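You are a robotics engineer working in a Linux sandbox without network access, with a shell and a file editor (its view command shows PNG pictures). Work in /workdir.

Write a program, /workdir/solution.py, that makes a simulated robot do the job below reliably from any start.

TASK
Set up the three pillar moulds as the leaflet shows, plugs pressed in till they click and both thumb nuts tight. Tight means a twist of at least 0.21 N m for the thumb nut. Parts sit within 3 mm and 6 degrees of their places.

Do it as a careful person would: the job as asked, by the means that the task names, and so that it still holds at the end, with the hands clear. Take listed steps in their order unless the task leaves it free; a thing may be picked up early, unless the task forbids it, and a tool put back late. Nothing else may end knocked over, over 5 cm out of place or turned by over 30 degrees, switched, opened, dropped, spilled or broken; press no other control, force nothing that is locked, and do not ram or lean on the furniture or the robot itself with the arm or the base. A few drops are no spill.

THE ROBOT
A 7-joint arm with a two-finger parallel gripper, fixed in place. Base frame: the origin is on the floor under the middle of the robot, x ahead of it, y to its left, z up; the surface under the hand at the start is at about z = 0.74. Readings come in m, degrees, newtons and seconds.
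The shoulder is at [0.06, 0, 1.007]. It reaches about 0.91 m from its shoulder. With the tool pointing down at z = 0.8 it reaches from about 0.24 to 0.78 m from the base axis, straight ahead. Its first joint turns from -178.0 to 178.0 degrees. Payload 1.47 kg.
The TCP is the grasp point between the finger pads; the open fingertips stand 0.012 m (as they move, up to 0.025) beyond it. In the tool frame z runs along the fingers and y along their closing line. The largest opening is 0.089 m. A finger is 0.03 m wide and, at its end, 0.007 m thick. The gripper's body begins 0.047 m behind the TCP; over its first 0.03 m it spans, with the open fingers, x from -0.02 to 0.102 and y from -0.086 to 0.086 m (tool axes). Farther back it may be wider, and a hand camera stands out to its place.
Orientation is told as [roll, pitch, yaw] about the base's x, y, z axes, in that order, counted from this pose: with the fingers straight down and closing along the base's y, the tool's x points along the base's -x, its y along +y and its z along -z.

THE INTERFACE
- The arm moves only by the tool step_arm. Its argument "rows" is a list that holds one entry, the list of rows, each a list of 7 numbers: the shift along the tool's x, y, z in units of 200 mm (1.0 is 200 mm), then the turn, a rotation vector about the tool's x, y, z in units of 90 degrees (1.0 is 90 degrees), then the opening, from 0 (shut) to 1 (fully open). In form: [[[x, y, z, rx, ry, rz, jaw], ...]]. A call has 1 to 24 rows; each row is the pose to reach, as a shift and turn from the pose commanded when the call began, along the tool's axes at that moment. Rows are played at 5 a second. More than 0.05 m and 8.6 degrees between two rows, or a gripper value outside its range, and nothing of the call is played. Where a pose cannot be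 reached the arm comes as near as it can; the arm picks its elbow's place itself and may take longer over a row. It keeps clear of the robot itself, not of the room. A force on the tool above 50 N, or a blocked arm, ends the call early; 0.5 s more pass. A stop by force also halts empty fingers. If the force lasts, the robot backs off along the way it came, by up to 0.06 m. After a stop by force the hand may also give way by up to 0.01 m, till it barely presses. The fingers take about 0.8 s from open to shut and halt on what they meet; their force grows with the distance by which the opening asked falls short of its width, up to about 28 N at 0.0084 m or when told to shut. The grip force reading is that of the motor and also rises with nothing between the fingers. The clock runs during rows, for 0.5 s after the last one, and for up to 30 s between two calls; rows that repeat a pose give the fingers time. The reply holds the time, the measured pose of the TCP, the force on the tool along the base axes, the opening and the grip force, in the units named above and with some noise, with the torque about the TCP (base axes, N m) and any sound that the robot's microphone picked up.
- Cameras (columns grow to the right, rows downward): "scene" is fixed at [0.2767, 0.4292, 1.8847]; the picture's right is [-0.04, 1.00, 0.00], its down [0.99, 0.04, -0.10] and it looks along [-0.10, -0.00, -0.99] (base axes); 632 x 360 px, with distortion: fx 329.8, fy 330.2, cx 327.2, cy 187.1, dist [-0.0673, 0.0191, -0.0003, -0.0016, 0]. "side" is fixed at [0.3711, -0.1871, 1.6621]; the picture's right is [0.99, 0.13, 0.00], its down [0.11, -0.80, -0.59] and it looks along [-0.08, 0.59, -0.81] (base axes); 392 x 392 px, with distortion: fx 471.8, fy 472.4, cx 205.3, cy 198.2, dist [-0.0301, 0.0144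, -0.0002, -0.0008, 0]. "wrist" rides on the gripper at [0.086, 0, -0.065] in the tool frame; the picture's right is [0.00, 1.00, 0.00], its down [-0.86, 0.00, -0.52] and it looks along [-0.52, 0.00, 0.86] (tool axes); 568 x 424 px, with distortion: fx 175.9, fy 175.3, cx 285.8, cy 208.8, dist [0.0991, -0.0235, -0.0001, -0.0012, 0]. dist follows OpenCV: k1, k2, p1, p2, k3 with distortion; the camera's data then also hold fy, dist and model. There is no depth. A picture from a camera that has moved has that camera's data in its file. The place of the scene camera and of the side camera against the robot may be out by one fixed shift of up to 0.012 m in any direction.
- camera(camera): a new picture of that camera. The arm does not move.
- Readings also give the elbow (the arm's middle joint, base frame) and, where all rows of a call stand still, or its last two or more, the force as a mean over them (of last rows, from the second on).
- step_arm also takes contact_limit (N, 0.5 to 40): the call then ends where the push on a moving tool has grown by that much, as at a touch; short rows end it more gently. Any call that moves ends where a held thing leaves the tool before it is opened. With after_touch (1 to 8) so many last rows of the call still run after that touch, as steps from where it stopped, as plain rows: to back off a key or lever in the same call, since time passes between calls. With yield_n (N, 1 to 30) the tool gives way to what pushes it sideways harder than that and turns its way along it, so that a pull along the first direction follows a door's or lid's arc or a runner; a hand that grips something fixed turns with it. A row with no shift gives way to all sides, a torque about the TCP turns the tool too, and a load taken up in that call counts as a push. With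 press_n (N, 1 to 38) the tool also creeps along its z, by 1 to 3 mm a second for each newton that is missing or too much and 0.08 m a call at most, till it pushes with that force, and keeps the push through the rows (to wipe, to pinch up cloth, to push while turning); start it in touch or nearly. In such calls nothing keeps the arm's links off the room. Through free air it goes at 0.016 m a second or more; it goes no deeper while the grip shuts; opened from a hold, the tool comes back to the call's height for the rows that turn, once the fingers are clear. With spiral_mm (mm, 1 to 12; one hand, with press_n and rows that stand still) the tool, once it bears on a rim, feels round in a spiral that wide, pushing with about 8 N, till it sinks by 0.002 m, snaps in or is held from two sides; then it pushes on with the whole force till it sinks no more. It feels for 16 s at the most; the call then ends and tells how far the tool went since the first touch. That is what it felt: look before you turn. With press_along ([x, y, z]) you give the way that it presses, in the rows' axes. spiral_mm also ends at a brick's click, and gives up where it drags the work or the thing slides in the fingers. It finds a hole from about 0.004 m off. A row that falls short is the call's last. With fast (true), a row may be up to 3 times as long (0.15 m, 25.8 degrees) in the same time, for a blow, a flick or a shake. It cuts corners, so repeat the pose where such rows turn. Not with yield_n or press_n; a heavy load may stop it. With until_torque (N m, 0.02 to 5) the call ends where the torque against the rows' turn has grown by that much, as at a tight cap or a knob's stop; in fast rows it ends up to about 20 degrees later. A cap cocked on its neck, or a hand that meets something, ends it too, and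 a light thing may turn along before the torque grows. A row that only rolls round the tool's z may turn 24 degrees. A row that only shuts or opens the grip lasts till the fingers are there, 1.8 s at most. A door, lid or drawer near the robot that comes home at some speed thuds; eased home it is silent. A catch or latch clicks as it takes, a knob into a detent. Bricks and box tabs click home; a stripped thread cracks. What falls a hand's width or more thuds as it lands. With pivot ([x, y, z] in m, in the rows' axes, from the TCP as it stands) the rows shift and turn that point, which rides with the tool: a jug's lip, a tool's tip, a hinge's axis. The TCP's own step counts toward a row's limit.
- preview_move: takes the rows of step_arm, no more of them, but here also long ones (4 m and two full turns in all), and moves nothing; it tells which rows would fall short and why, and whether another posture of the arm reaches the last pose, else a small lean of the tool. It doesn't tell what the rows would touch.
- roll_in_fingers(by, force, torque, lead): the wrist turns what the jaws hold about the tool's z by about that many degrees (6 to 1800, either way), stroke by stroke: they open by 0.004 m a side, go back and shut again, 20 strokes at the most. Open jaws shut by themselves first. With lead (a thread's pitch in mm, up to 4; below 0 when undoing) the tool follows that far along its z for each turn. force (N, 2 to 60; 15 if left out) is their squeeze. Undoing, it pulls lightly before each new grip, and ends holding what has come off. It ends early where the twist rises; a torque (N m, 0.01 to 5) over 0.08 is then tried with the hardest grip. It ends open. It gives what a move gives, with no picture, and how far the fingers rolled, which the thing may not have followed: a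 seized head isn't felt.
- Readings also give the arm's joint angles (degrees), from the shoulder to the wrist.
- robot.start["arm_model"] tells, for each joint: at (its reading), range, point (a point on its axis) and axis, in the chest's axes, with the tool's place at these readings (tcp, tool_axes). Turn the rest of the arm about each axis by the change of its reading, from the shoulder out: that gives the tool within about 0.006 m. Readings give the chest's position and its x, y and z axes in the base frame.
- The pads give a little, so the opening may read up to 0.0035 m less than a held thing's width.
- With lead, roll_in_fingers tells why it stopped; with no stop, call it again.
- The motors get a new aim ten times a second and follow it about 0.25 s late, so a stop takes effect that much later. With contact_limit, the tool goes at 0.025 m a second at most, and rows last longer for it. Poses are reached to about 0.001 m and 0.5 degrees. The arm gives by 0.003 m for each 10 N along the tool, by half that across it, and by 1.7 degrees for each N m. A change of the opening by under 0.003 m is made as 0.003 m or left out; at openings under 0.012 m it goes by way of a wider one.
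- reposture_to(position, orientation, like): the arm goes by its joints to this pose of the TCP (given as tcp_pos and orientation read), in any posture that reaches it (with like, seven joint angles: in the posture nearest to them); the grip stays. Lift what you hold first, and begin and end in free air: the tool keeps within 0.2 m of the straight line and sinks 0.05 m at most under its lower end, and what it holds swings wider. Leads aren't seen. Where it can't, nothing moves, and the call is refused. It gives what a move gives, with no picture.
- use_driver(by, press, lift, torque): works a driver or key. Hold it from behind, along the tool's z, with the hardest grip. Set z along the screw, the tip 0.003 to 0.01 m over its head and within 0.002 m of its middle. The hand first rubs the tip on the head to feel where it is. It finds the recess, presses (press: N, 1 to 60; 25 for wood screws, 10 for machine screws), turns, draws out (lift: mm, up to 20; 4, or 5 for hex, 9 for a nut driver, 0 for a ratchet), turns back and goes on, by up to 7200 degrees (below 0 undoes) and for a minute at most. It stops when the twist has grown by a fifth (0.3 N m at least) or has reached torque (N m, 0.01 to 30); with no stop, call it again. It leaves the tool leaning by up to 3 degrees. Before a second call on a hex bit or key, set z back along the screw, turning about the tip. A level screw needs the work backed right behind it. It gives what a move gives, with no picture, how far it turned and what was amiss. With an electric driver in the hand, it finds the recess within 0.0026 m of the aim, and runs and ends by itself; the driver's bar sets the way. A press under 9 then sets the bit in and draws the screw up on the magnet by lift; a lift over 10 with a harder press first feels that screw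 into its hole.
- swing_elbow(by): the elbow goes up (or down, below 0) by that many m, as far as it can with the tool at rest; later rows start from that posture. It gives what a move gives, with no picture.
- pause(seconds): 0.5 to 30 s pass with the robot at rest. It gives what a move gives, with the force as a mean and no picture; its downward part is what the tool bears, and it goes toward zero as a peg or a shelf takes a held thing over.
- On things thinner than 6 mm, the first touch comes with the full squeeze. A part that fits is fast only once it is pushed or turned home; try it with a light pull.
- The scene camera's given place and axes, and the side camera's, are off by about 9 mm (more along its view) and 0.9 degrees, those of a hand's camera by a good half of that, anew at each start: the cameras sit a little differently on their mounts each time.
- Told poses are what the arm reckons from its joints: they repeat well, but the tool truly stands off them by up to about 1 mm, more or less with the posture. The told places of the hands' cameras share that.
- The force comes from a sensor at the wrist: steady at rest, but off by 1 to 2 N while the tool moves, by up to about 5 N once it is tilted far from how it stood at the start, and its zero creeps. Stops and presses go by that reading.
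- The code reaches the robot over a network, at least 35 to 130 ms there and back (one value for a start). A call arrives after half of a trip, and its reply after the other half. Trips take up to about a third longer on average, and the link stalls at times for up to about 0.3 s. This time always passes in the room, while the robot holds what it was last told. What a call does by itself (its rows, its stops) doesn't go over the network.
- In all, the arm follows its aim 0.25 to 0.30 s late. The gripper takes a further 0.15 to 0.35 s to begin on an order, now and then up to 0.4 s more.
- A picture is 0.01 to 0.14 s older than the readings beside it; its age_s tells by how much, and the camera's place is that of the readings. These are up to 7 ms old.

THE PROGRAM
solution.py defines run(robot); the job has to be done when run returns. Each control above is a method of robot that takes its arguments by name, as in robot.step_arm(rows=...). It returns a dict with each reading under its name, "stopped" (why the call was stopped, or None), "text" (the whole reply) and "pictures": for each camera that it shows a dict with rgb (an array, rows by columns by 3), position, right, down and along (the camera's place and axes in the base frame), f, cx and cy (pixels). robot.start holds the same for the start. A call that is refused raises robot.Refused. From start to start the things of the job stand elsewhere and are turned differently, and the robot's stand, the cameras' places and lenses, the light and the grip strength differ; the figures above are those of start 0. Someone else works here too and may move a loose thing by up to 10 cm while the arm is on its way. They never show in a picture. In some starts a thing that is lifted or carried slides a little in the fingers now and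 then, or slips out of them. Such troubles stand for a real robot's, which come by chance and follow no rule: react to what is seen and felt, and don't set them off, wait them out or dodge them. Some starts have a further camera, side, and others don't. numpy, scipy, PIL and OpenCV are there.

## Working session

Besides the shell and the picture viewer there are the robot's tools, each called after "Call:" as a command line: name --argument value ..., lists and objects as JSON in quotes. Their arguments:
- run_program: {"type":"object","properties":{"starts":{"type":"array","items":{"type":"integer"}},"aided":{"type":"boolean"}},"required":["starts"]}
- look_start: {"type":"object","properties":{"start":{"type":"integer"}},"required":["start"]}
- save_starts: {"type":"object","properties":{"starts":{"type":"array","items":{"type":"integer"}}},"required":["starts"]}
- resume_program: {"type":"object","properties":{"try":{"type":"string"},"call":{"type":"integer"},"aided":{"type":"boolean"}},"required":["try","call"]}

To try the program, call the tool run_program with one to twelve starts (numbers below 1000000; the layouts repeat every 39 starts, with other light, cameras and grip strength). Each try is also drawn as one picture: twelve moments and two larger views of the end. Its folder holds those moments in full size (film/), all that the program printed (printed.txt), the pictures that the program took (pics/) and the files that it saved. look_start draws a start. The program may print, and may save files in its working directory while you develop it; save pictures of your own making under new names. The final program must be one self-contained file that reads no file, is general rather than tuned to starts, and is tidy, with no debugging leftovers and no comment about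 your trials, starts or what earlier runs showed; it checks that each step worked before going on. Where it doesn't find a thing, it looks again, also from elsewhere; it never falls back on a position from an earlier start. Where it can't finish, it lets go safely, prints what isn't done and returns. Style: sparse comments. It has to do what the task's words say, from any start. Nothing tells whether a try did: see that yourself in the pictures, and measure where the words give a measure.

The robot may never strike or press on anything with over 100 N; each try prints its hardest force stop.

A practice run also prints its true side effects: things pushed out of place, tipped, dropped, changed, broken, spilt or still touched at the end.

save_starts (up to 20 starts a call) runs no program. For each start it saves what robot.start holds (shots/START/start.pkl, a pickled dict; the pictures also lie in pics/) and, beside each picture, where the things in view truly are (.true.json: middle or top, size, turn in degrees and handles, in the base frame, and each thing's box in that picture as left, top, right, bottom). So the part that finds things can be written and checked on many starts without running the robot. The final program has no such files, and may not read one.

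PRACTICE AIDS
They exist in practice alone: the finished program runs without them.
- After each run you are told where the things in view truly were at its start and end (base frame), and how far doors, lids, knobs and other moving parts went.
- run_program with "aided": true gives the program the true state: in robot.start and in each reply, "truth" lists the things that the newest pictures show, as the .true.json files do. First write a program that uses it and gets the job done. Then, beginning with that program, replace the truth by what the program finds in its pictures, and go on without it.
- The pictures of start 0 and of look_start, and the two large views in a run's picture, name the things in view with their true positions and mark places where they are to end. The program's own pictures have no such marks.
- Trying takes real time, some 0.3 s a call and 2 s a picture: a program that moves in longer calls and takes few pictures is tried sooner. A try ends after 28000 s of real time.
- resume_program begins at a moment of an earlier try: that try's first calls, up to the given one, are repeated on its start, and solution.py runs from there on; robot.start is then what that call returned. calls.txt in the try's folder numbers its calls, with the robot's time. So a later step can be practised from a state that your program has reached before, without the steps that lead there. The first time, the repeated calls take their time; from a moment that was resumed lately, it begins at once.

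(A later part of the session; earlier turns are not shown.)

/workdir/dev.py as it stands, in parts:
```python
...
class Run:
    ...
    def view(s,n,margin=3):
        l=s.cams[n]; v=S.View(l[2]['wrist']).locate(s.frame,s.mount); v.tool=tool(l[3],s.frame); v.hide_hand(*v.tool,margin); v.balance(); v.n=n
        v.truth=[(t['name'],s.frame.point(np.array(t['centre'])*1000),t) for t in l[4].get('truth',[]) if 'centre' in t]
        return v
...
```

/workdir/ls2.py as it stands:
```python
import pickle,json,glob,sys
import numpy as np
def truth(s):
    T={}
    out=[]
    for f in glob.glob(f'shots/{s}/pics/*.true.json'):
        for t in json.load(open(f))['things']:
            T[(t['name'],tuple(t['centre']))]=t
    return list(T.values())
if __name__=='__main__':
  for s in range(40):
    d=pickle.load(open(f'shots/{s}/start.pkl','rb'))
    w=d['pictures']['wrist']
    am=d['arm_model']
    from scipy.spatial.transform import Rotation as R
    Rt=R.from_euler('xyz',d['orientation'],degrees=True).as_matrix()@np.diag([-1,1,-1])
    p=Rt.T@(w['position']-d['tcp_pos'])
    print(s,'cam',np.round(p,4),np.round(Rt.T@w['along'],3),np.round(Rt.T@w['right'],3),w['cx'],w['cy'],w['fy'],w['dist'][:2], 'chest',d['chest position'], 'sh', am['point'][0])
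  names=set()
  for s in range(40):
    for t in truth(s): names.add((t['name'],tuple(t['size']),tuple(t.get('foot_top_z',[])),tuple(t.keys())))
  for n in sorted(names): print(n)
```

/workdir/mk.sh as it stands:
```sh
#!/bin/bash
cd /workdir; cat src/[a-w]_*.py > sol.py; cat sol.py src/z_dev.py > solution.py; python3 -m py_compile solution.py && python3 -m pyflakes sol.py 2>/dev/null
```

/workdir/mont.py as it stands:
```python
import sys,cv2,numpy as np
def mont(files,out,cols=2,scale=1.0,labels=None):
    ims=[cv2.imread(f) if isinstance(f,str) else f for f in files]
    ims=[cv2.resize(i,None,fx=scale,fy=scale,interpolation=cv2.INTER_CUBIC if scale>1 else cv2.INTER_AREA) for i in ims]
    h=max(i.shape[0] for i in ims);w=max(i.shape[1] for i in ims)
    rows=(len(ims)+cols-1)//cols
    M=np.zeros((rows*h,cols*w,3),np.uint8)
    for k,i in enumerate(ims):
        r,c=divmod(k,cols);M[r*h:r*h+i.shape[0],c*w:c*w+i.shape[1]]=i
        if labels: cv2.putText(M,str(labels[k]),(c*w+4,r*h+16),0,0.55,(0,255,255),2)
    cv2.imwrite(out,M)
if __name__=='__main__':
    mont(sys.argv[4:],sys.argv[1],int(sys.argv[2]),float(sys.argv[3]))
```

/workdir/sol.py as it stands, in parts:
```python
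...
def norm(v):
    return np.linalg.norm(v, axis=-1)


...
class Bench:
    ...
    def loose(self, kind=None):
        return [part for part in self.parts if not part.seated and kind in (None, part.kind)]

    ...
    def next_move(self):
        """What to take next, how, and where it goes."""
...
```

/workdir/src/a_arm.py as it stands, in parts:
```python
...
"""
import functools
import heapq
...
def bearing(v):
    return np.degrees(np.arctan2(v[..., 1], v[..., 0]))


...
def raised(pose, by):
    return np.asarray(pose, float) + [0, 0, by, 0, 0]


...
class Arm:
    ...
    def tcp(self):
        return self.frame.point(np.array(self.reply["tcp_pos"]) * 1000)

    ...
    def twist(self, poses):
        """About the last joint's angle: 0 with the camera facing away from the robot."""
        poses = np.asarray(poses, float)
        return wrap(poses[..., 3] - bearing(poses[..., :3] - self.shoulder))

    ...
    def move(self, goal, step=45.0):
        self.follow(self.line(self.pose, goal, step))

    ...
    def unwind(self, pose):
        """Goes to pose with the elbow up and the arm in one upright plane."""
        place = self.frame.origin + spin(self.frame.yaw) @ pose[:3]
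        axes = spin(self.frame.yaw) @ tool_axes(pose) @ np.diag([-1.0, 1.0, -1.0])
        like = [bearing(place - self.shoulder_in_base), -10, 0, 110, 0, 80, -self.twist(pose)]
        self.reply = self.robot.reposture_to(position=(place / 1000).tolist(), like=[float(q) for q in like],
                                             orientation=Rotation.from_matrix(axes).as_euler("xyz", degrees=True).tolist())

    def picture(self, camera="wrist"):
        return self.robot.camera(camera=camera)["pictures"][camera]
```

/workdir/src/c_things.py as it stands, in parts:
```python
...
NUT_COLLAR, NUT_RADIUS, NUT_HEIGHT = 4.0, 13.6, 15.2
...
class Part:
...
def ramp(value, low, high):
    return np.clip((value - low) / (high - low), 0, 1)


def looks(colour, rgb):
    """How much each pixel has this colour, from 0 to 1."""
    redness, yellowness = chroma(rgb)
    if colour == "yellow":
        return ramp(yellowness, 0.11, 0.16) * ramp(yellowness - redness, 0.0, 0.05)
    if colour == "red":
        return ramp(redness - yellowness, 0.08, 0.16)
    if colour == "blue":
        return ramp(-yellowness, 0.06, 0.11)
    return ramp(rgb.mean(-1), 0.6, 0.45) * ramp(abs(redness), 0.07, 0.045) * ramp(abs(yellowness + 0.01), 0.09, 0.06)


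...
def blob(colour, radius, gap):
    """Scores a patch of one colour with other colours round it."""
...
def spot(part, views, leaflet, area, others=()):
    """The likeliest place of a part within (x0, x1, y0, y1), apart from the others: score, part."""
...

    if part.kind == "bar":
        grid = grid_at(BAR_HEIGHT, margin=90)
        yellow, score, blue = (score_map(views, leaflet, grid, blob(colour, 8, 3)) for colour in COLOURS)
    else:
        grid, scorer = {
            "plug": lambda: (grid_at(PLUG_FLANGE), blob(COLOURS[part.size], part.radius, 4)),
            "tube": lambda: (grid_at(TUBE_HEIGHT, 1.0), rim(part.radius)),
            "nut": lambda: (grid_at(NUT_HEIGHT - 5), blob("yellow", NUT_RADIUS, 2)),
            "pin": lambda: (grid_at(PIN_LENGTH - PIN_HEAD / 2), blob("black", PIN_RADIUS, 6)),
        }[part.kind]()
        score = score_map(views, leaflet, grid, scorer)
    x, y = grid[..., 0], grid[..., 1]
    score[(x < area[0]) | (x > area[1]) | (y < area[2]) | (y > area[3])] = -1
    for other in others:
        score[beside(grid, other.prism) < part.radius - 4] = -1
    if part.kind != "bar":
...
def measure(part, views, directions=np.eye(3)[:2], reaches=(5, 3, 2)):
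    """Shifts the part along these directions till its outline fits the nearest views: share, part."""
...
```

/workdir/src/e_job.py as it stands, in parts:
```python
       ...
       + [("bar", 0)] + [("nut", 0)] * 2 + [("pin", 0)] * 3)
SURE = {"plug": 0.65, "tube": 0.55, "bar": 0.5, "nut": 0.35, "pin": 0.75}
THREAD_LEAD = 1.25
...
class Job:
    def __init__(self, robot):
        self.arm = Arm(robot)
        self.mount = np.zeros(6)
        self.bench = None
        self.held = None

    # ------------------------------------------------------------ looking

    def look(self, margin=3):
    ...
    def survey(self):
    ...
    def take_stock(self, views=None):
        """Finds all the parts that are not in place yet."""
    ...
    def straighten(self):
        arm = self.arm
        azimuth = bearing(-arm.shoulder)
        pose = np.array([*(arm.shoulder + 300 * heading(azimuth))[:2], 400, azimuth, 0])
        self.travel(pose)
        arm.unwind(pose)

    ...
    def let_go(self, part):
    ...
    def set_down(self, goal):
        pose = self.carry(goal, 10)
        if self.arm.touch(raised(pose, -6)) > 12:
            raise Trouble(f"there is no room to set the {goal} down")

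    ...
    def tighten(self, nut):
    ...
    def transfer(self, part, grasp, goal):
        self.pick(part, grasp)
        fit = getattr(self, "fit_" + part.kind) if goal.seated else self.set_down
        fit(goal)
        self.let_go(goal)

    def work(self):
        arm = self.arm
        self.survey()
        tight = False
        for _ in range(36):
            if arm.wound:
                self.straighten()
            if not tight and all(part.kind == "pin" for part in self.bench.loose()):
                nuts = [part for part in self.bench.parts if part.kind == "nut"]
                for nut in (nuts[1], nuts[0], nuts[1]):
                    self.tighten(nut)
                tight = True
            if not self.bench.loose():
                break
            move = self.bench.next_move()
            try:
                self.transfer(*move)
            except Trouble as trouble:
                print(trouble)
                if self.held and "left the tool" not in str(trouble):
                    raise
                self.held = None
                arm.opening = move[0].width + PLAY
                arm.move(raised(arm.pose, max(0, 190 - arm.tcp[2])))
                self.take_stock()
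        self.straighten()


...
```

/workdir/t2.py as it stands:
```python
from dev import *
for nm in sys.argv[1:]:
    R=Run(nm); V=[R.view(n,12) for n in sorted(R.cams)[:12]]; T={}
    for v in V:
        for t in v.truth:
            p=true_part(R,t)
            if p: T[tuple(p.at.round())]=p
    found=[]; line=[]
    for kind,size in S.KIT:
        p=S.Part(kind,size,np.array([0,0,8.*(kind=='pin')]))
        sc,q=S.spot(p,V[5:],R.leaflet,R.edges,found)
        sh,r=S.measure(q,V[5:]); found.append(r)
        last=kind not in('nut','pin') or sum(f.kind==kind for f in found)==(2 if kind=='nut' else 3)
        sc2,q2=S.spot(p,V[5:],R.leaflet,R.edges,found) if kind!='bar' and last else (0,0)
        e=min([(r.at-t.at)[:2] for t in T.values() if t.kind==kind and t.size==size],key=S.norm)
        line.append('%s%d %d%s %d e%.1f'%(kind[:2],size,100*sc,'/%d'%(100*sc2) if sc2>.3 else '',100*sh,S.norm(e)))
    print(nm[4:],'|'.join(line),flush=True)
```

View /workdir/o.png

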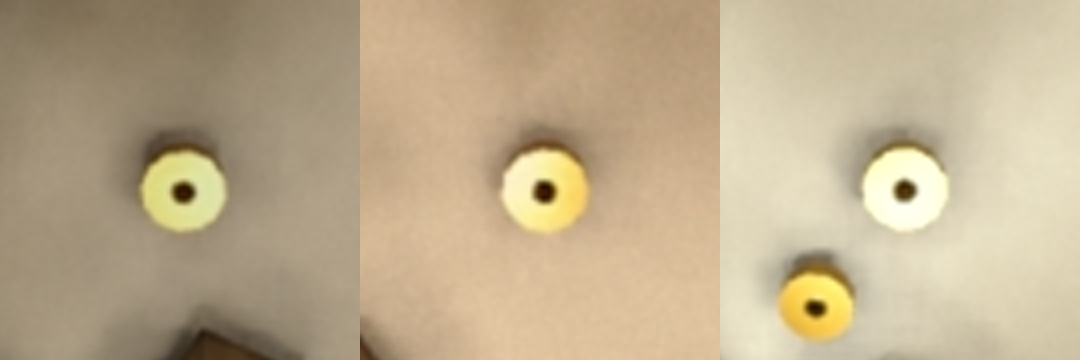

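```bash
cd /workdir; grep -h TROUBLE runs/017_*/trace.txt | grep -v 'nut is not' | sed 's/^ *//' | cut -c1-120 | sort | uniq -c; for s in 7 8 10 12; do grep -B12 -m1 'TROUBLE.*left the' runs/017_start$s/trace.txt | grep -E 'carry|left|cam' | cut -c1-220; done; echo; python3 - <<'E'
import glob,re,collections
import numpy as np
D=collections.defaultdict(list)
for f in sorted(glob.glob('runs/017_*/trace.txt')):
    ctx=None;pe=0
    for l in open(f):
        m=re.match(r'\s*> (\w+)',l)
        if m:
            if ctx=='fit_pin2' : D['pecks'].append(pe)
            ctx=m[1]
        m=re.match(r'\s*= (spot|measure) \(([-\d.]+) ([a-z ]+)',l)
        if m and ctx in('sight','let_go'): D[ctx,m[1],m[3].split()[-1]].append(float(m[2]))
        if "'contact_limit': 1.5" in l: pe+=1
        if '> let_go pin' in l: D['pecks'].append(pe); pe=0
for k,v in D.items(): print(k,len(v),np.round(np.percentile(v,[0,5,25,50,100]),2) if k!='pecks' else v)
E
tail -5 runs/017_start0/trace.txt | cut -c1-200; grep -c . runs/017_start0/trace.txt; grep -A3 '> straighten' runs/017_*/trace.txt | grep -E 'repo' | cut -c1-160 | head -40
```

```text
      1 TROUBLE stopped in row 11: the held thing left the tool; the commanded pose is now the measured one
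      1 TROUBLE stopped in row 12: the held thing left the tool; the commanded pose is now the measured one
      1 TROUBLE stopped in row 15: the held thing left the tool; the commanded pose is now the measured one
      1 TROUBLE stopped in row 7: the held thing left the tool; the commanded pose is now the measured one
      1 TROUBLE the bar is not where it was
      1 TROUBLE the wide tube is not where it was
      #99 cam TRUE wide mould tube [-343.    98.9   40. ] rel [ 0.4  0.  31.9] tilt 0 yaw 143
      > carry wide tube*[62.  0. 25.  0.] 19.00
        !#100 t168 step  p[-279.9   32.5   90.   130.    -0.3] w29.3 F[ 0.2  0.  -0.4] q[ 45  41 -24  14] 7: the held thing left the tool 
        TROUBLE stopped in row 7: the held thing left the tool; the commanded pose is now the measured one
      #115 cam TRUE slim mould tube [-259.3  120.5   40. ] rel [ 5.9 -0.1 36.2] tilt 0 yaw 53
      > carry slim tube*[-66.   0.  25.   0.] 19.00
        !#116 t209 step  p[-130.8  -56.2  131.8  159.9  -10.1] w0.0 F[-0.1  0.1  0. ] q[ 48  33  -8 -29] 15: the held thing left the tool 
        TROUBLE stopped in row 15: the held thing left the tool; the commanded pose is now the measured one
      #99 cam TRUE medium mould tube [-421.1   19.3   40. ] rel [-0.3 -0.1 33.7] tilt 0 yaw 74
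      > carry medium tube*[-5.  0. 25.  0.] 19.00
        !#100 t174 step  p[-218.6  -60.2   91.7  139.1    0.2] w0.0 F[0.3 0.5 0.1] q[37 46 -6 -7] 12: the held thing left the tool 
        TROUBLE stopped in row 12: the held thing left the tool; the commanded pose is now the measured one
      #148 cam TRUE thumb nut [437.2  77.1   8. ] rel [-1.3  1.2 21.7] tilt 0 yaw 64
    > carry nut*[-112.    0.  128.    0.] 8
      !#149 t280 step  p[378.7 -60.3  49.7  56.3   0. ] w0.0 F[-0.2  0.4  0.4] q[-35 -23  14 -34] 11: the held thing left the tool 
      TROUBLE stopped in row 11: the held thing left the tool; the commanded pose is now the measured one

('sight', 'spot', 'plug') 72 [0.84 0.92 0.94 0.95 0.96]
('sight', 'measure', 'plug') 72 [0.61 0.68 0.9  1.   1.  ]
('let_go', 'measure', 'plug') 36 [0.54 0.59 0.75 0.95 1.  ]
('sight', 'spot', 'tube') 72 [0.23 0.79 0.91 0.94 0.96]
('sight', 'measure', 'tube') 72 [0.21 0.52 0.82 1.   1.  ]
('let_go', 'measure', 'tube') 32 [0.6  0.65 0.96 1.   1.  ]
('sight', 'spot', 'bar') 22 [0.01 0.79 0.81 0.86 0.94]
('sight', 'measure', 'bar') 22 [0.   0.96 0.97 1.   1.  ]
('let_go', 'measure', 'bar') 10 [0.64 0.65 0.69 0.74 0.84]
('sight', 'spot', 'nut') 141 [0.   0.03 0.16 0.27 0.96]
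('sight', 'measure', 'nut') 141 [0.08 0.13 0.67 0.95 1.  ]
('let_go', 'measure', 'nut') 20 [0.58 0.79 0.93 0.97 1.  ]
('sight', 'spot', 'pin') 42 [0.86 0.87 0.89 0.91 0.95]
('sight', 'measure', 'pin') 42 [0.48 0.6  0.67 0.73 1.  ]
pecks 21 [1, 2, 2, 1, 2, 3, 1, 1, 8, 1, 1, 2, 2, 1, 1, 4, 1, 2, 1, 1, 5]
('let_go', 'measure', 'pin') 21 [0.65 0.67 0.74 0.84 1.  ]
  = spot (0.85 pin[324.8  61.8   8.    0. ])
  = measure (0.90 pin[325.5  62.4   8.    0. ])
> straighten
  .#553 t907 step  p[  73.1 -166.8  399.3  113.4    0.3] w39.5 F[ 0.2 -0.4 -0.9] q[-63 151 -19  23]  
leaflet Leaflet(at=array([  4. , 110.9,   0. ]), yaw=-1) edges [-485.2  485.  -114.2  207.4] shoulder [ 192.1 -442.4  267.1] mount [-0.6  0.1  2.6 -4.3 -4.7  5.9]
1215
runs/017_start0/trace.txt-  !#224 t414 repo  p[  72.9 -167.6  399.1  113.5    0. ] w39.5 F[ 0.   0.4 -0.6] T-0.01 q[66  1  1 -1]  
runs/017_start0/trace.txt-  !#279 t495 repo  p[  72.2 -167.1  400.5  113.7    0. ] w39.5 F[ 0.1  0.2 -0.7] T0.00 q[66  2  1 -1]  
runs/017_start0/trace.txt-  !#334 t582 repo  p[  72.9 -167.8  399.9  113.6    0.2] w39.5 F[ 0.   0.5 -0.4] T-0.01 q[66  2  1 -1]  
runs/017_start0/trace.txt-  !#389 t665 repo  p[  72.7 -167.   399.7  113.3    0.1] w39.5 F[ 0.1  0.2 -0.5] T-0.01 q[66  2  1 -1]  
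runs/017_start0/trace.txt-  !#444 t748 repo  p[  72.7 -167.6  400.3  113.5    0. ] w39.5 F[-0.1 -0.1 -0.9] T-0.01 q[66  2  1 -1]  
runs/017_start0/trace.txt-  !#499 t830 repo  p[  72.7 -167.5  400.   113.6    0. ] w39.5 F[ 0.4  0.  -0.8] T0.00 q[66  1  1 -1]  
runs/017_start1/trace.txt-  !#318 t915 repo  p[  31.4 -149.8  399.4  101.7   -0.1] w26.9 F[ 0.7 -0.5 -0.2] T0.00 q[58 -1  0  1]  
runs/017_start10/trace.txt-  !#326 t907 repo  p[ 10.  -93.6 400.2  96.   -0.1] w26.5 F[ 0.1 -0.4  0.4] T-0.01 q[48  2  1 -1]  
runs/017_start11/trace.txt-  !#349 t959 repo  p[  60.1 -123.6  399.6  116.3   -0.2] w26.8 F[ 0.5  0.4 -0.1] T-0.01 q[69  1  1 -1]  
runs/017_start12/trace.txt-  !#324 t914 repo  p[ -4.6 -30.2 399.5  81.2  -0.2] w26.5 F[0.1 0.1 0. ] T-0.01 q[-8  0  0  0]  
runs/017_start2/trace.txt-  !#207 t379 repo  p[  83.6 -212.2  400.2  111.5    0. ] w39.6 F[0.3 0.4 0.2] T0.01 q[64  1  1 -1]  
runs/017_start2/trace.txt-  !#701 t1264 repo  p[  83.1 -212.2  399.9  111.5    0. ] w38.9 F[-0.7 -0.1  0.3] T-0.01 q[64  1  1 -1]  
runs/017_start3/trace.txt-  !#297 t856 repo  p[ -1.9 -92.4 400.7  88.7  -0.1] w26.7 F[ 0.1  0.1 -0.3] T-0.01 q[41  2  1 -1]  
runs/017_start5/trace.txt-  !#305 t888 repo  p[  13.9 -143.9  400.    95.4   -0.1] w26.7 F[ 0.5 -0.1  0.1] T0.00 q[49  1  1 -1]  
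runs/017_start7/trace.txt-  !#167 t287 repo  p[ 10.2 -94.  400.2  96.1  -0.1] w56.2 F[-0.1  0.  -0.3] T0.00 q[50  1  0 -1]  
runs/017_start7/trace.txt-  !#670 t975 repo  p[ 10.7 -94.5 399.7  96.    0. ] w39.8 F[ 0.5  0.5 -0.2] T0.00 q[49  1  1 -1]  
runs/017_start8/trace.txt-  !#44 t72 repo  p[  23.3 -101.1  399.8  103.3    0.2] w38.7 F[ 0.  -0.2 -0.2] T0.00 q[56  1  1 -1]  
runs/017_start8/trace.txt-  !#331 t921 repo  p[  24.  -101.6  399.9  103.3    0. ] w26.4 F[ 0.1 -0.7 -0.3] T0.00 q[56  1  1 -1]  
```

```bash
cd /workdir; cat t3.py; (time python3 t3.py 4 13 35 6 17 29 30) 2>&1 | cut -c1-260 | tail -30
```

```text
from dev import *
B=pickle.load(open('bases.pkl','rb'))
def bench(s):
    class R: start=pickle.load(open(f'shots/{s}/start.pkl','rb'))
    arm=S.Arm(R); logs=[l for l in sorted(glob.glob(f'runs/*_start*/log.pkl')) if int(re.search(r'start(\d+)',l)[1])==s and l[5:8]>'013']
    fn=f'cache/b{s}.pkl'
    if logs and not os.path.exists(fn):
        r=Run(logs[-1].split('/')[1]+'/'[:0])
        if r.bench: pickle.dump((r.frame.origin,r.frame.yaw,r.leaflet.at,r.leaflet.yaw),open(fn,'wb'))
    lf=None
    if os.path.exists(fn): o,y,la,ly=pickle.load(open(fn,'rb')); f=S.Frame(o,y); lf=S.Leaflet(la,ly)
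    elif glob.glob(f'runs/011_start{s}/log.pkl'): f,m,V,L=cached(s); lf=S.find_leaflet(V); pickle.dump((f.origin,f.yaw,lf.at,lf.yaw),open(fn,'wb'))
    else: o,yaw=B[s]; f=S.Frame(np.array([o[0]*1000,o[1]*1000,740]),np.round(np.degrees(yaw)/45)*45-90)
    arm.frame=f; T=true_parts(s,f)
    if lf is None:
        lf=S.Leaflet(np.array([0,110.,0]),0)
        for p,y in T.get('leaflet',[]): lf=S.Leaflet((p-47.5*S.heading(y+90))*[1,1,0],y)
    parts=[S.Part(k.rstrip('012'),int(k[-1]) if k[-1] in '012' else 0,p*[1,1,0]+[0,0,8*(k=='pin')],y if k=='bar' else 0) for k,l in T.items() if k not in('leaflet','block') for p,y in l]
    P=np.array([p.at for p in parts if p.kind=='pin']); d=max([a-b for a in P for b in P],key=S.norm)
    return S.Bench(arm,lf,np.array([-485,485,-114,max(207,max(p.at[1]+p.radius+1 for p in parts))]),parts,(*P.mean(0)[:2],S.bearing(d),65,25,0,40))
H={'plug':23,'tube':27,'bar':39,'nut':16,'pin':120}
if __name__=='__main__':
  for s in map(int,sys.argv[1:]):
    b=bench(s); t=time.time(); out=[]; pose=np.array([300,-20,300,90,0.]); pose[0]=b.arm.shoulder[0]
    try:
        for _ in range(25):
            if not b.loose(): break
            part,g,goal=b.next_move(); r=b.release(part,g,goal)
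            P=g.pose(part); C=S.raised(r.pose(goal),H[part.kind] if goal.seated else 18)
            out.append('%s%d%s %d/%d:%d>%d:%d'%(part.kind[:2],part.size,'' if goal.seated else '*(%d,%d)'%tuple(goal.at[:2]),g.yaw,g.tilt,g.cost,r.yaw,r.cost))
            b.route(pose,b.above(P,part),part.width+12); load=(S.body_points(part)-P[:3])@S.tool_axes(P)
            w=np.array(b.without(part).route(P,C,part.width,load)); pose=C
            out[-1]+=' n%d h%d'%(len(w),w[:,2].mean()-P[2]+part.at[2])
            assert S.norm(np.diff(w[:,:3],axis=0)).max()<49.5
            if goal.seated and goal.kind=='nut': goal.at[2]=120; out[-1]+=' s%d..%d'%b.stroke(goal)
            b=b.without(part).plus(goal)
    except S.Trouble as e: out.append('FAIL '+str(e)+str([(str(p),p.at[:2].round()) for p in sorted(b.loose(),key=lambda p:S.STEPS.index(p.kind))][:2]))
    print(s,len(b.parts),'|'.join(out),'%.0fs'%(time.time()-t),flush=True)
4 12 pl2 120/0:0>20:3 n17 h80|pl1*(-425,-69) 130/10:0>140:0 n8 h20|pl1 140/0:0>40:4 n23 h47|tu0*(-225,-54) 130/0:3>120:0 n10 h18|FAIL the hand finds no room to take and fit a plug[('yellow plug', array([-285.,  168.])), ('medium tube', array([-66., -47.]))] 21
13 12 pl2 140/0:0>20:3 n21 h29|pl0 130/0:0>170:4 n19 h68|FAIL the hand finds no room to take and fit a plug[('red plug', array([-209.,  160.])), ('slim tube', array([-450.,  -17.]))] 3s
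35 12 pl1 -90/0:11>100:3 n24 h33|pl2*(-245,66) 130/30:3>120:18 n10 h28|pl2 100/0:5>20:3 n25 h67|FAIL the hand finds no room to take and fit a plug[('yellow plug', array([-362.,  171.])), ('slim tube', array([-395.,  -46.]))] 9s
6 12 pl1 140/0:0>120:3 n23 h55|pl2 170/0:0>20:3 n26 h42|pl0 -120/0:21>170:4 n12 h49|tu0 140/0:0>140:0 n15 h30|tu1 170/0:1>150:0 n22 h34|tu2 130/10:0>150:0 n24 h38|ba0 345/0:0>180:0 n28 h103|nu0 -40/0:1>205:0 n47 h76 s205..35|FAIL the hand finds no room to take
17 12 pl1 110/0:0>70:3 n20 h28|pl2 150/0:0>20:3 n31 h31|pl0 100/0:0>170:5 n14 h47|tu1 120/0:0>70:0 n28 h24|tu2 110/0:0>40:0 n24 h32|tu0 140/0:0>30:0 n24 h38|ba0 -9/0:0>0:0 n19 h70|nu0*(355,-54) 60/50:0>40:0 n10 h17|nu0 40/0:6>175:0 n25 h77 s175..5|FAIL the han
29 12 pl1 130/0:0>110:3 n14 h49|pl0 100/0:0>170:4 n11 h31|pl2 140/0:0>40:23 n17 h100|tu0 100/0:0>140:0 n9 h46|tu1 140/10:0>150:0 n20 h37|tu2 130/20:3>-30:3 n35 h33|ba0 0/0:0>0:1 n17 h73|nu0 60/0:0>214:0 n31 h85 s214..44|FAIL the hand finds no room to take and 
30 12 pl2 120/0:0>20:3 n20 h71|pl0 120/0:0>-150:19 n14 h95|pl1*(-265,6) 130/10:0>120:0 n8 h18|pl1 120/0:0>140:4 n14 h101|tu0 100/0:0>140:0 n8 h43|tu2 130/0:0>40:0 n25 h26|FAIL the hand finds no room to take and fit a tube[('medium tube', array([-257.,  178.]))

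real	1m37.053s
user	1m37.057s
sys	0m0.052s
```

```bash
cd /workdir; python3 - <<'E'
import re
p='src/c_things.py'; s=open(p).read()
s=s.replace('''    if colour == "red":
        return ramp(redness''','''    if colour == "brass":
        return np.maximum(looks("yellow", rgb), ramp(rgb.mean(-1), 1.03, 1.13))
    if colour == "red":
        return ramp(redness''')
s=s.replace('blob("yellow", NUT_RADIUS, 2)','blob("brass", NUT_RADIUS, 2)')
open(p,'w').write(s)
E
cat > t7.py <<'E'
from dev import *
import collections
D=collections.defaultdict(list)
for name in sys.argv[1:]:
    R=Run(name); L=open(f'runs/{name}/trace.txt').read().split('\n'); last=None;k=0
    for i,l in enumerate(L):
        m=re.search(r'> sight nut\[(.*)\]',l)
        if m and k<6:
            k+=1
            at=np.array(m[1].split(),float); n=int(re.search(r'#(\d+)',L[i+1])[1]); v=R.view(n); part=S.Part('nut',0,at[:3])
            x,y=at[:2]; sc,seen=S.spot(part,[v],R.leaflet,(x-8,x+8,y-8,y+8)); sh,seen2=S.measure(seen,[v])
            D[name].append('%.2f/%.2f/%.1f/%.1f'%(sc,sh,S.norm(seen.at-part.at),S.norm(seen2.at-part.at)))
    print(name,*D[name])
E
python3 t7.py $(ls runs | grep ^017_start); python3 t2.py $(ls runs | grep ^017_start) | cut -c1-250
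```

```text
017_start0 0.88/0.95/2.0/0.7 0.88/1.00/2.0/0.6 0.88/1.00/2.0/0.9 0.86/0.87/2.0/1.1 0.86/0.95/2.0/0.8 0.90/1.00/2.0/1.2
017_start1 0.93/0.93/0.0/0.6 0.81/0.95/0.0/0.1 0.95/0.95/0.0/0.4 0.84/1.00/0.0/0.1
017_start10 0.95/1.00/0.0/0.3 0.75/1.00/2.8/0.2 0.94/0.98/2.0/1.0 0.82/1.00/0.0/0.3
017_start11 0.90/1.00/2.0/1.4 0.83/0.93/0.0/0.7 0.92/0.97/0.0/0.8 0.00/0.05/10.0/10.7 0.58/0.98/2.0/0.6 0.85/0.68/2.0/0.5
017_start12 0.90/1.00/0.0/1.0 0.75/0.98/0.0/0.5 0.71/1.00/2.0/0.8 0.78/1.00/0.0/0.5 0.96/1.00/0.0/0.5 0.63/1.00/2.0/0.8
017_start2 0.95/0.95/2.0/0.7 0.78/1.00/2.0/0.2 0.71/0.90/2.0/0.7 0.62/0.93/2.0/0.6 0.79/0.97/0.0/0.6 0.77/1.00/0.0/0.3
017_start3 0.93/1.00/0.0/0.3 0.74/0.97/0.0/0.3 0.94/1.00/2.0/0.6 0.93/1.00/0.0/0.5 0.87/1.00/2.0/0.6 0.75/0.97/2.0/0.2
017_start5 0.95/0.93/2.0/0.4 0.77/1.00/0.0/0.4 0.94/0.97/2.0/0.6 0.61/1.00/4.5/0.9 0.87/1.00/0.0/0.9 0.79/0.98/0.0/0.2
017_start7 0.84/0.63/2.8/0.3 0.84/0.63/2.8/0.4 0.82/0.62/2.8/0.1 0.84/0.62/2.8/0.2 0.82/0.62/2.8/0.1 0.81/0.65/2.8/0.6
017_start8 0.92/0.85/0.0/0.5 0.93/0.67/0.0/0.5 0.89/0.87/0.0/0.5 0.85/0.97/0.0/0.5 0.96/0.87/0.0/0.2 0.79/0.97/0.0/0.1
start0 pl0 94/59 100 e1.1|pl1 95/35 100 e0.9|pl2 95 80 e0.8|tu2 93/51 89 e1.7|tu1 95/34 100 e0.8|tu0 95/33 100 e0.9|ba0 92 100 e1.3|nu0 95 100 e0.7|nu0 89/44 96 e1.1|pi0 88 90 e1.7|pi0 88 92 e2.2|pi0 86/54 96 e1.5
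start1 pl0 96/55 100 e0.6|pl1 94/33 100 e0.6|pl2 95 72 e1.0|tu2 93/46 96 e0.5|tu1 95/45 100 e1.1|tu0 95/42 96 e0.6|ba0 93 100 e0.4|nu0 91 93 e1.5|nu0 87/45 91 e0.7|pi0 91 93 e0.5|pi0 90 99 e0.5|pi0 89/54 94 e1.0
start10 pl0 95/59 100 e0.6|pl1 92 99 e1.2|pl2 94 55 e0.8|tu2 93/41 92 e1.2|tu1 96/40 100 e1.0|tu0 96/38 100 e1.0|ba0 92 100 e1.1|nu0 93 98 e1.4|nu0 90/39 100 e1.5|pi0 93 85 e1.2|pi0 89 93 e0.9|pi0 83/63 89 e1.0
start11 pl0 95/57 96 e0.7|pl1 94/36 83 e0.7|pl2 93 77 e0.3|tu2 93/38 84 e1.0|tu1 94/40 95 e0.5|tu0 93/44 100 e0.2|ba0 89 99 e0.4|nu0 90 94 e0.4|nu0 90/49 71 e1.5|pi0 85 85 e0.9|pi0 83 77 e0.7|pi0 82/55 72 e2.1
start12 pl0 94/58 100 e1.2|pl1 94/39 100 e0.6|pl2 96 82 e1.3|tu2 94/35 98 e0.8|tu1 93/45 94 e1.2|tu0 96/36 98 e1.1|ba0 90 97 e2.1|nu0 91 98 e2.4|nu0 86/40 100 e1.8|pi0 92 91 e0.9|pi0 85 90 e1.0|pi0 80/55 91 e0.9
start2 pl0 92/46 100 e1.3|pl1 94/36 100 e1.1|pl2 95 80 e0.8|tu2 95/38 97 e1.2|tu1 96/50 100 e0.8|tu0 96/37 100 e1.3|ba0 94 100 e0.8|nu0 77 97 e1.0|nu0 75/52 83 e1.3|pi0 88 92 e1.9|pi0 88 93 e1.9|pi0 86/52 87 e2.0
start3 pl0 94/60 100 e0.7|pl1 91 98 e0.8|pl2 94 81 e0.3|tu2 95/36 100 e0.5|tu1 97/35 100 e0.6|tu0 94/33 97 e0.6|ba0 91 99 e0.1|nu0 90 100 e0.8|nu0 69/49 76 e0.3|pi0 91 97 e0.1|pi0 88 92 e1.2|pi0 87/59 92 e1.2
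start5 pl0 94/59 100 e0.6|pl1 82 87 e1.0|pl2 96 86 e0.5|tu2 94/49 96 e0.7|tu1 94/42 98 e1.2|tu0 96/34 100 e1.0|ba0 92 98 e1.3|nu0 91 93 e0.5|nu0 91/43 96 e1.4|pi0 87 78 e1.4|pi0 86 88 e1.7|pi0 84/51 75 e2.1
start7 pl0 88/57 96 e0.6|pl1 94 100 e0.7|pl2 97 97 e0.5|tu2 90/41 90 e0.4|tu1 95/36 100 e0.4|tu0 96/33 100 e0.3|ba0 92 100 e0.3|nu0 91 96 e0.2|nu0 91/37 98 e0.4|pi0 93 90 e0.5|pi0 91 97 e1.2|pi0 90/50 82 e1.4
start8 pl0 93/55 100 e1.2|pl1 94 94 e0.8|pl2 94 95 e0.4|tu2 92/41 90 e0.7|tu1 91/37 95 e0.7|tu0 96/41 100 e0.6|ba0 89 100 e0.0|nu0 93 90 e0.9|nu0 88/43 89 e0.1|pi0 93 85 e1.7|pi0 93 89 e1.3|pi0 90/48 94 e0.9
```

```bash
cd /workdir; python3 - <<'E'
p='src/e_job.py'; s=open(p).read()
s=s.replace('"nut": 0.35, "pin"','"nut": 0.6, "pin"')
i=s.index('    def work(self):')
s=s[:i]+'''    def step(self):
        bench = self.bench
        if self.arm.wound:
            self.straighten()
        if self.tight or any(part.kind != "pin" for part in bench.loose()):
            return self.transfer(*bench.next_move())
        nuts = [part for part in bench.parts if part.kind == "nut"]
        for nut in (nuts[1], nuts[0], nuts[1]):
            self.tighten(nut)
        self.tight = True

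    def back_off(self):
        """Puts back what is still in the fingers and lifts the empty hand."""
        arm = self.arm
        if self.held and abs(arm.width - self.held[0].width) < 3:
            part = self.held[0]
            arm.move(raised(arm.pose, 25), 10)
            self.set_down(part)
            self.let_go(part)
        self.held = None
        arm.opening = max(arm.opening, arm.width)
        arm.move(raised(arm.pose, max(0, 190 - arm.tcp[2])))

    def work(self):
        self.survey()
        setbacks = 0
        while self.bench.loose():
            try:
                self.step()
            except Trouble as trouble:
                print(trouble)
                setbacks += 1
                self.back_off()
                if setbacks > 6:
                    raise
                self.take_stock()
        self.straighten()


def run(robot):
    job = Job(robot)
    try:
        job.work()
        print("done")
    except (Trouble, robot.Refused) as trouble:
        print("Not done:", trouble)
'''
s=s.replace("        self.held = None\n\n    # ----","        self.held = None\n        self.tight = False\n\n    # ----",1)
open(p,'w').write(s)
p='src/a_arm.py'; s=open(p).read()
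i=s.index('        like = [bearing(place'); j=s.index('    def picture(')
s=s[:i]+'''        posture = np.array([bearing(place - self.shoulder_in_base), -10, 0, 110, 0, 80, -self.twist(pose)])
        for share in (0.5, 1):
            like = share * posture + (1 - share) * np.array(self.reply["joint angles"])
            with contextlib.suppress(self.robot.Refused):
                self.reply = self.robot.reposture_to(
                    position=(place / 1000).tolist(), like=like.tolist(),
                    orientation=Rotation.from_matrix(axes).as_euler("xyz", degrees=True).tolist())

'''+s[j:]
s=s.replace("import functools","import contextlib\nimport functools")
open(p,'w').write(s)
E
./mk.sh
```

```text
(no output)
```

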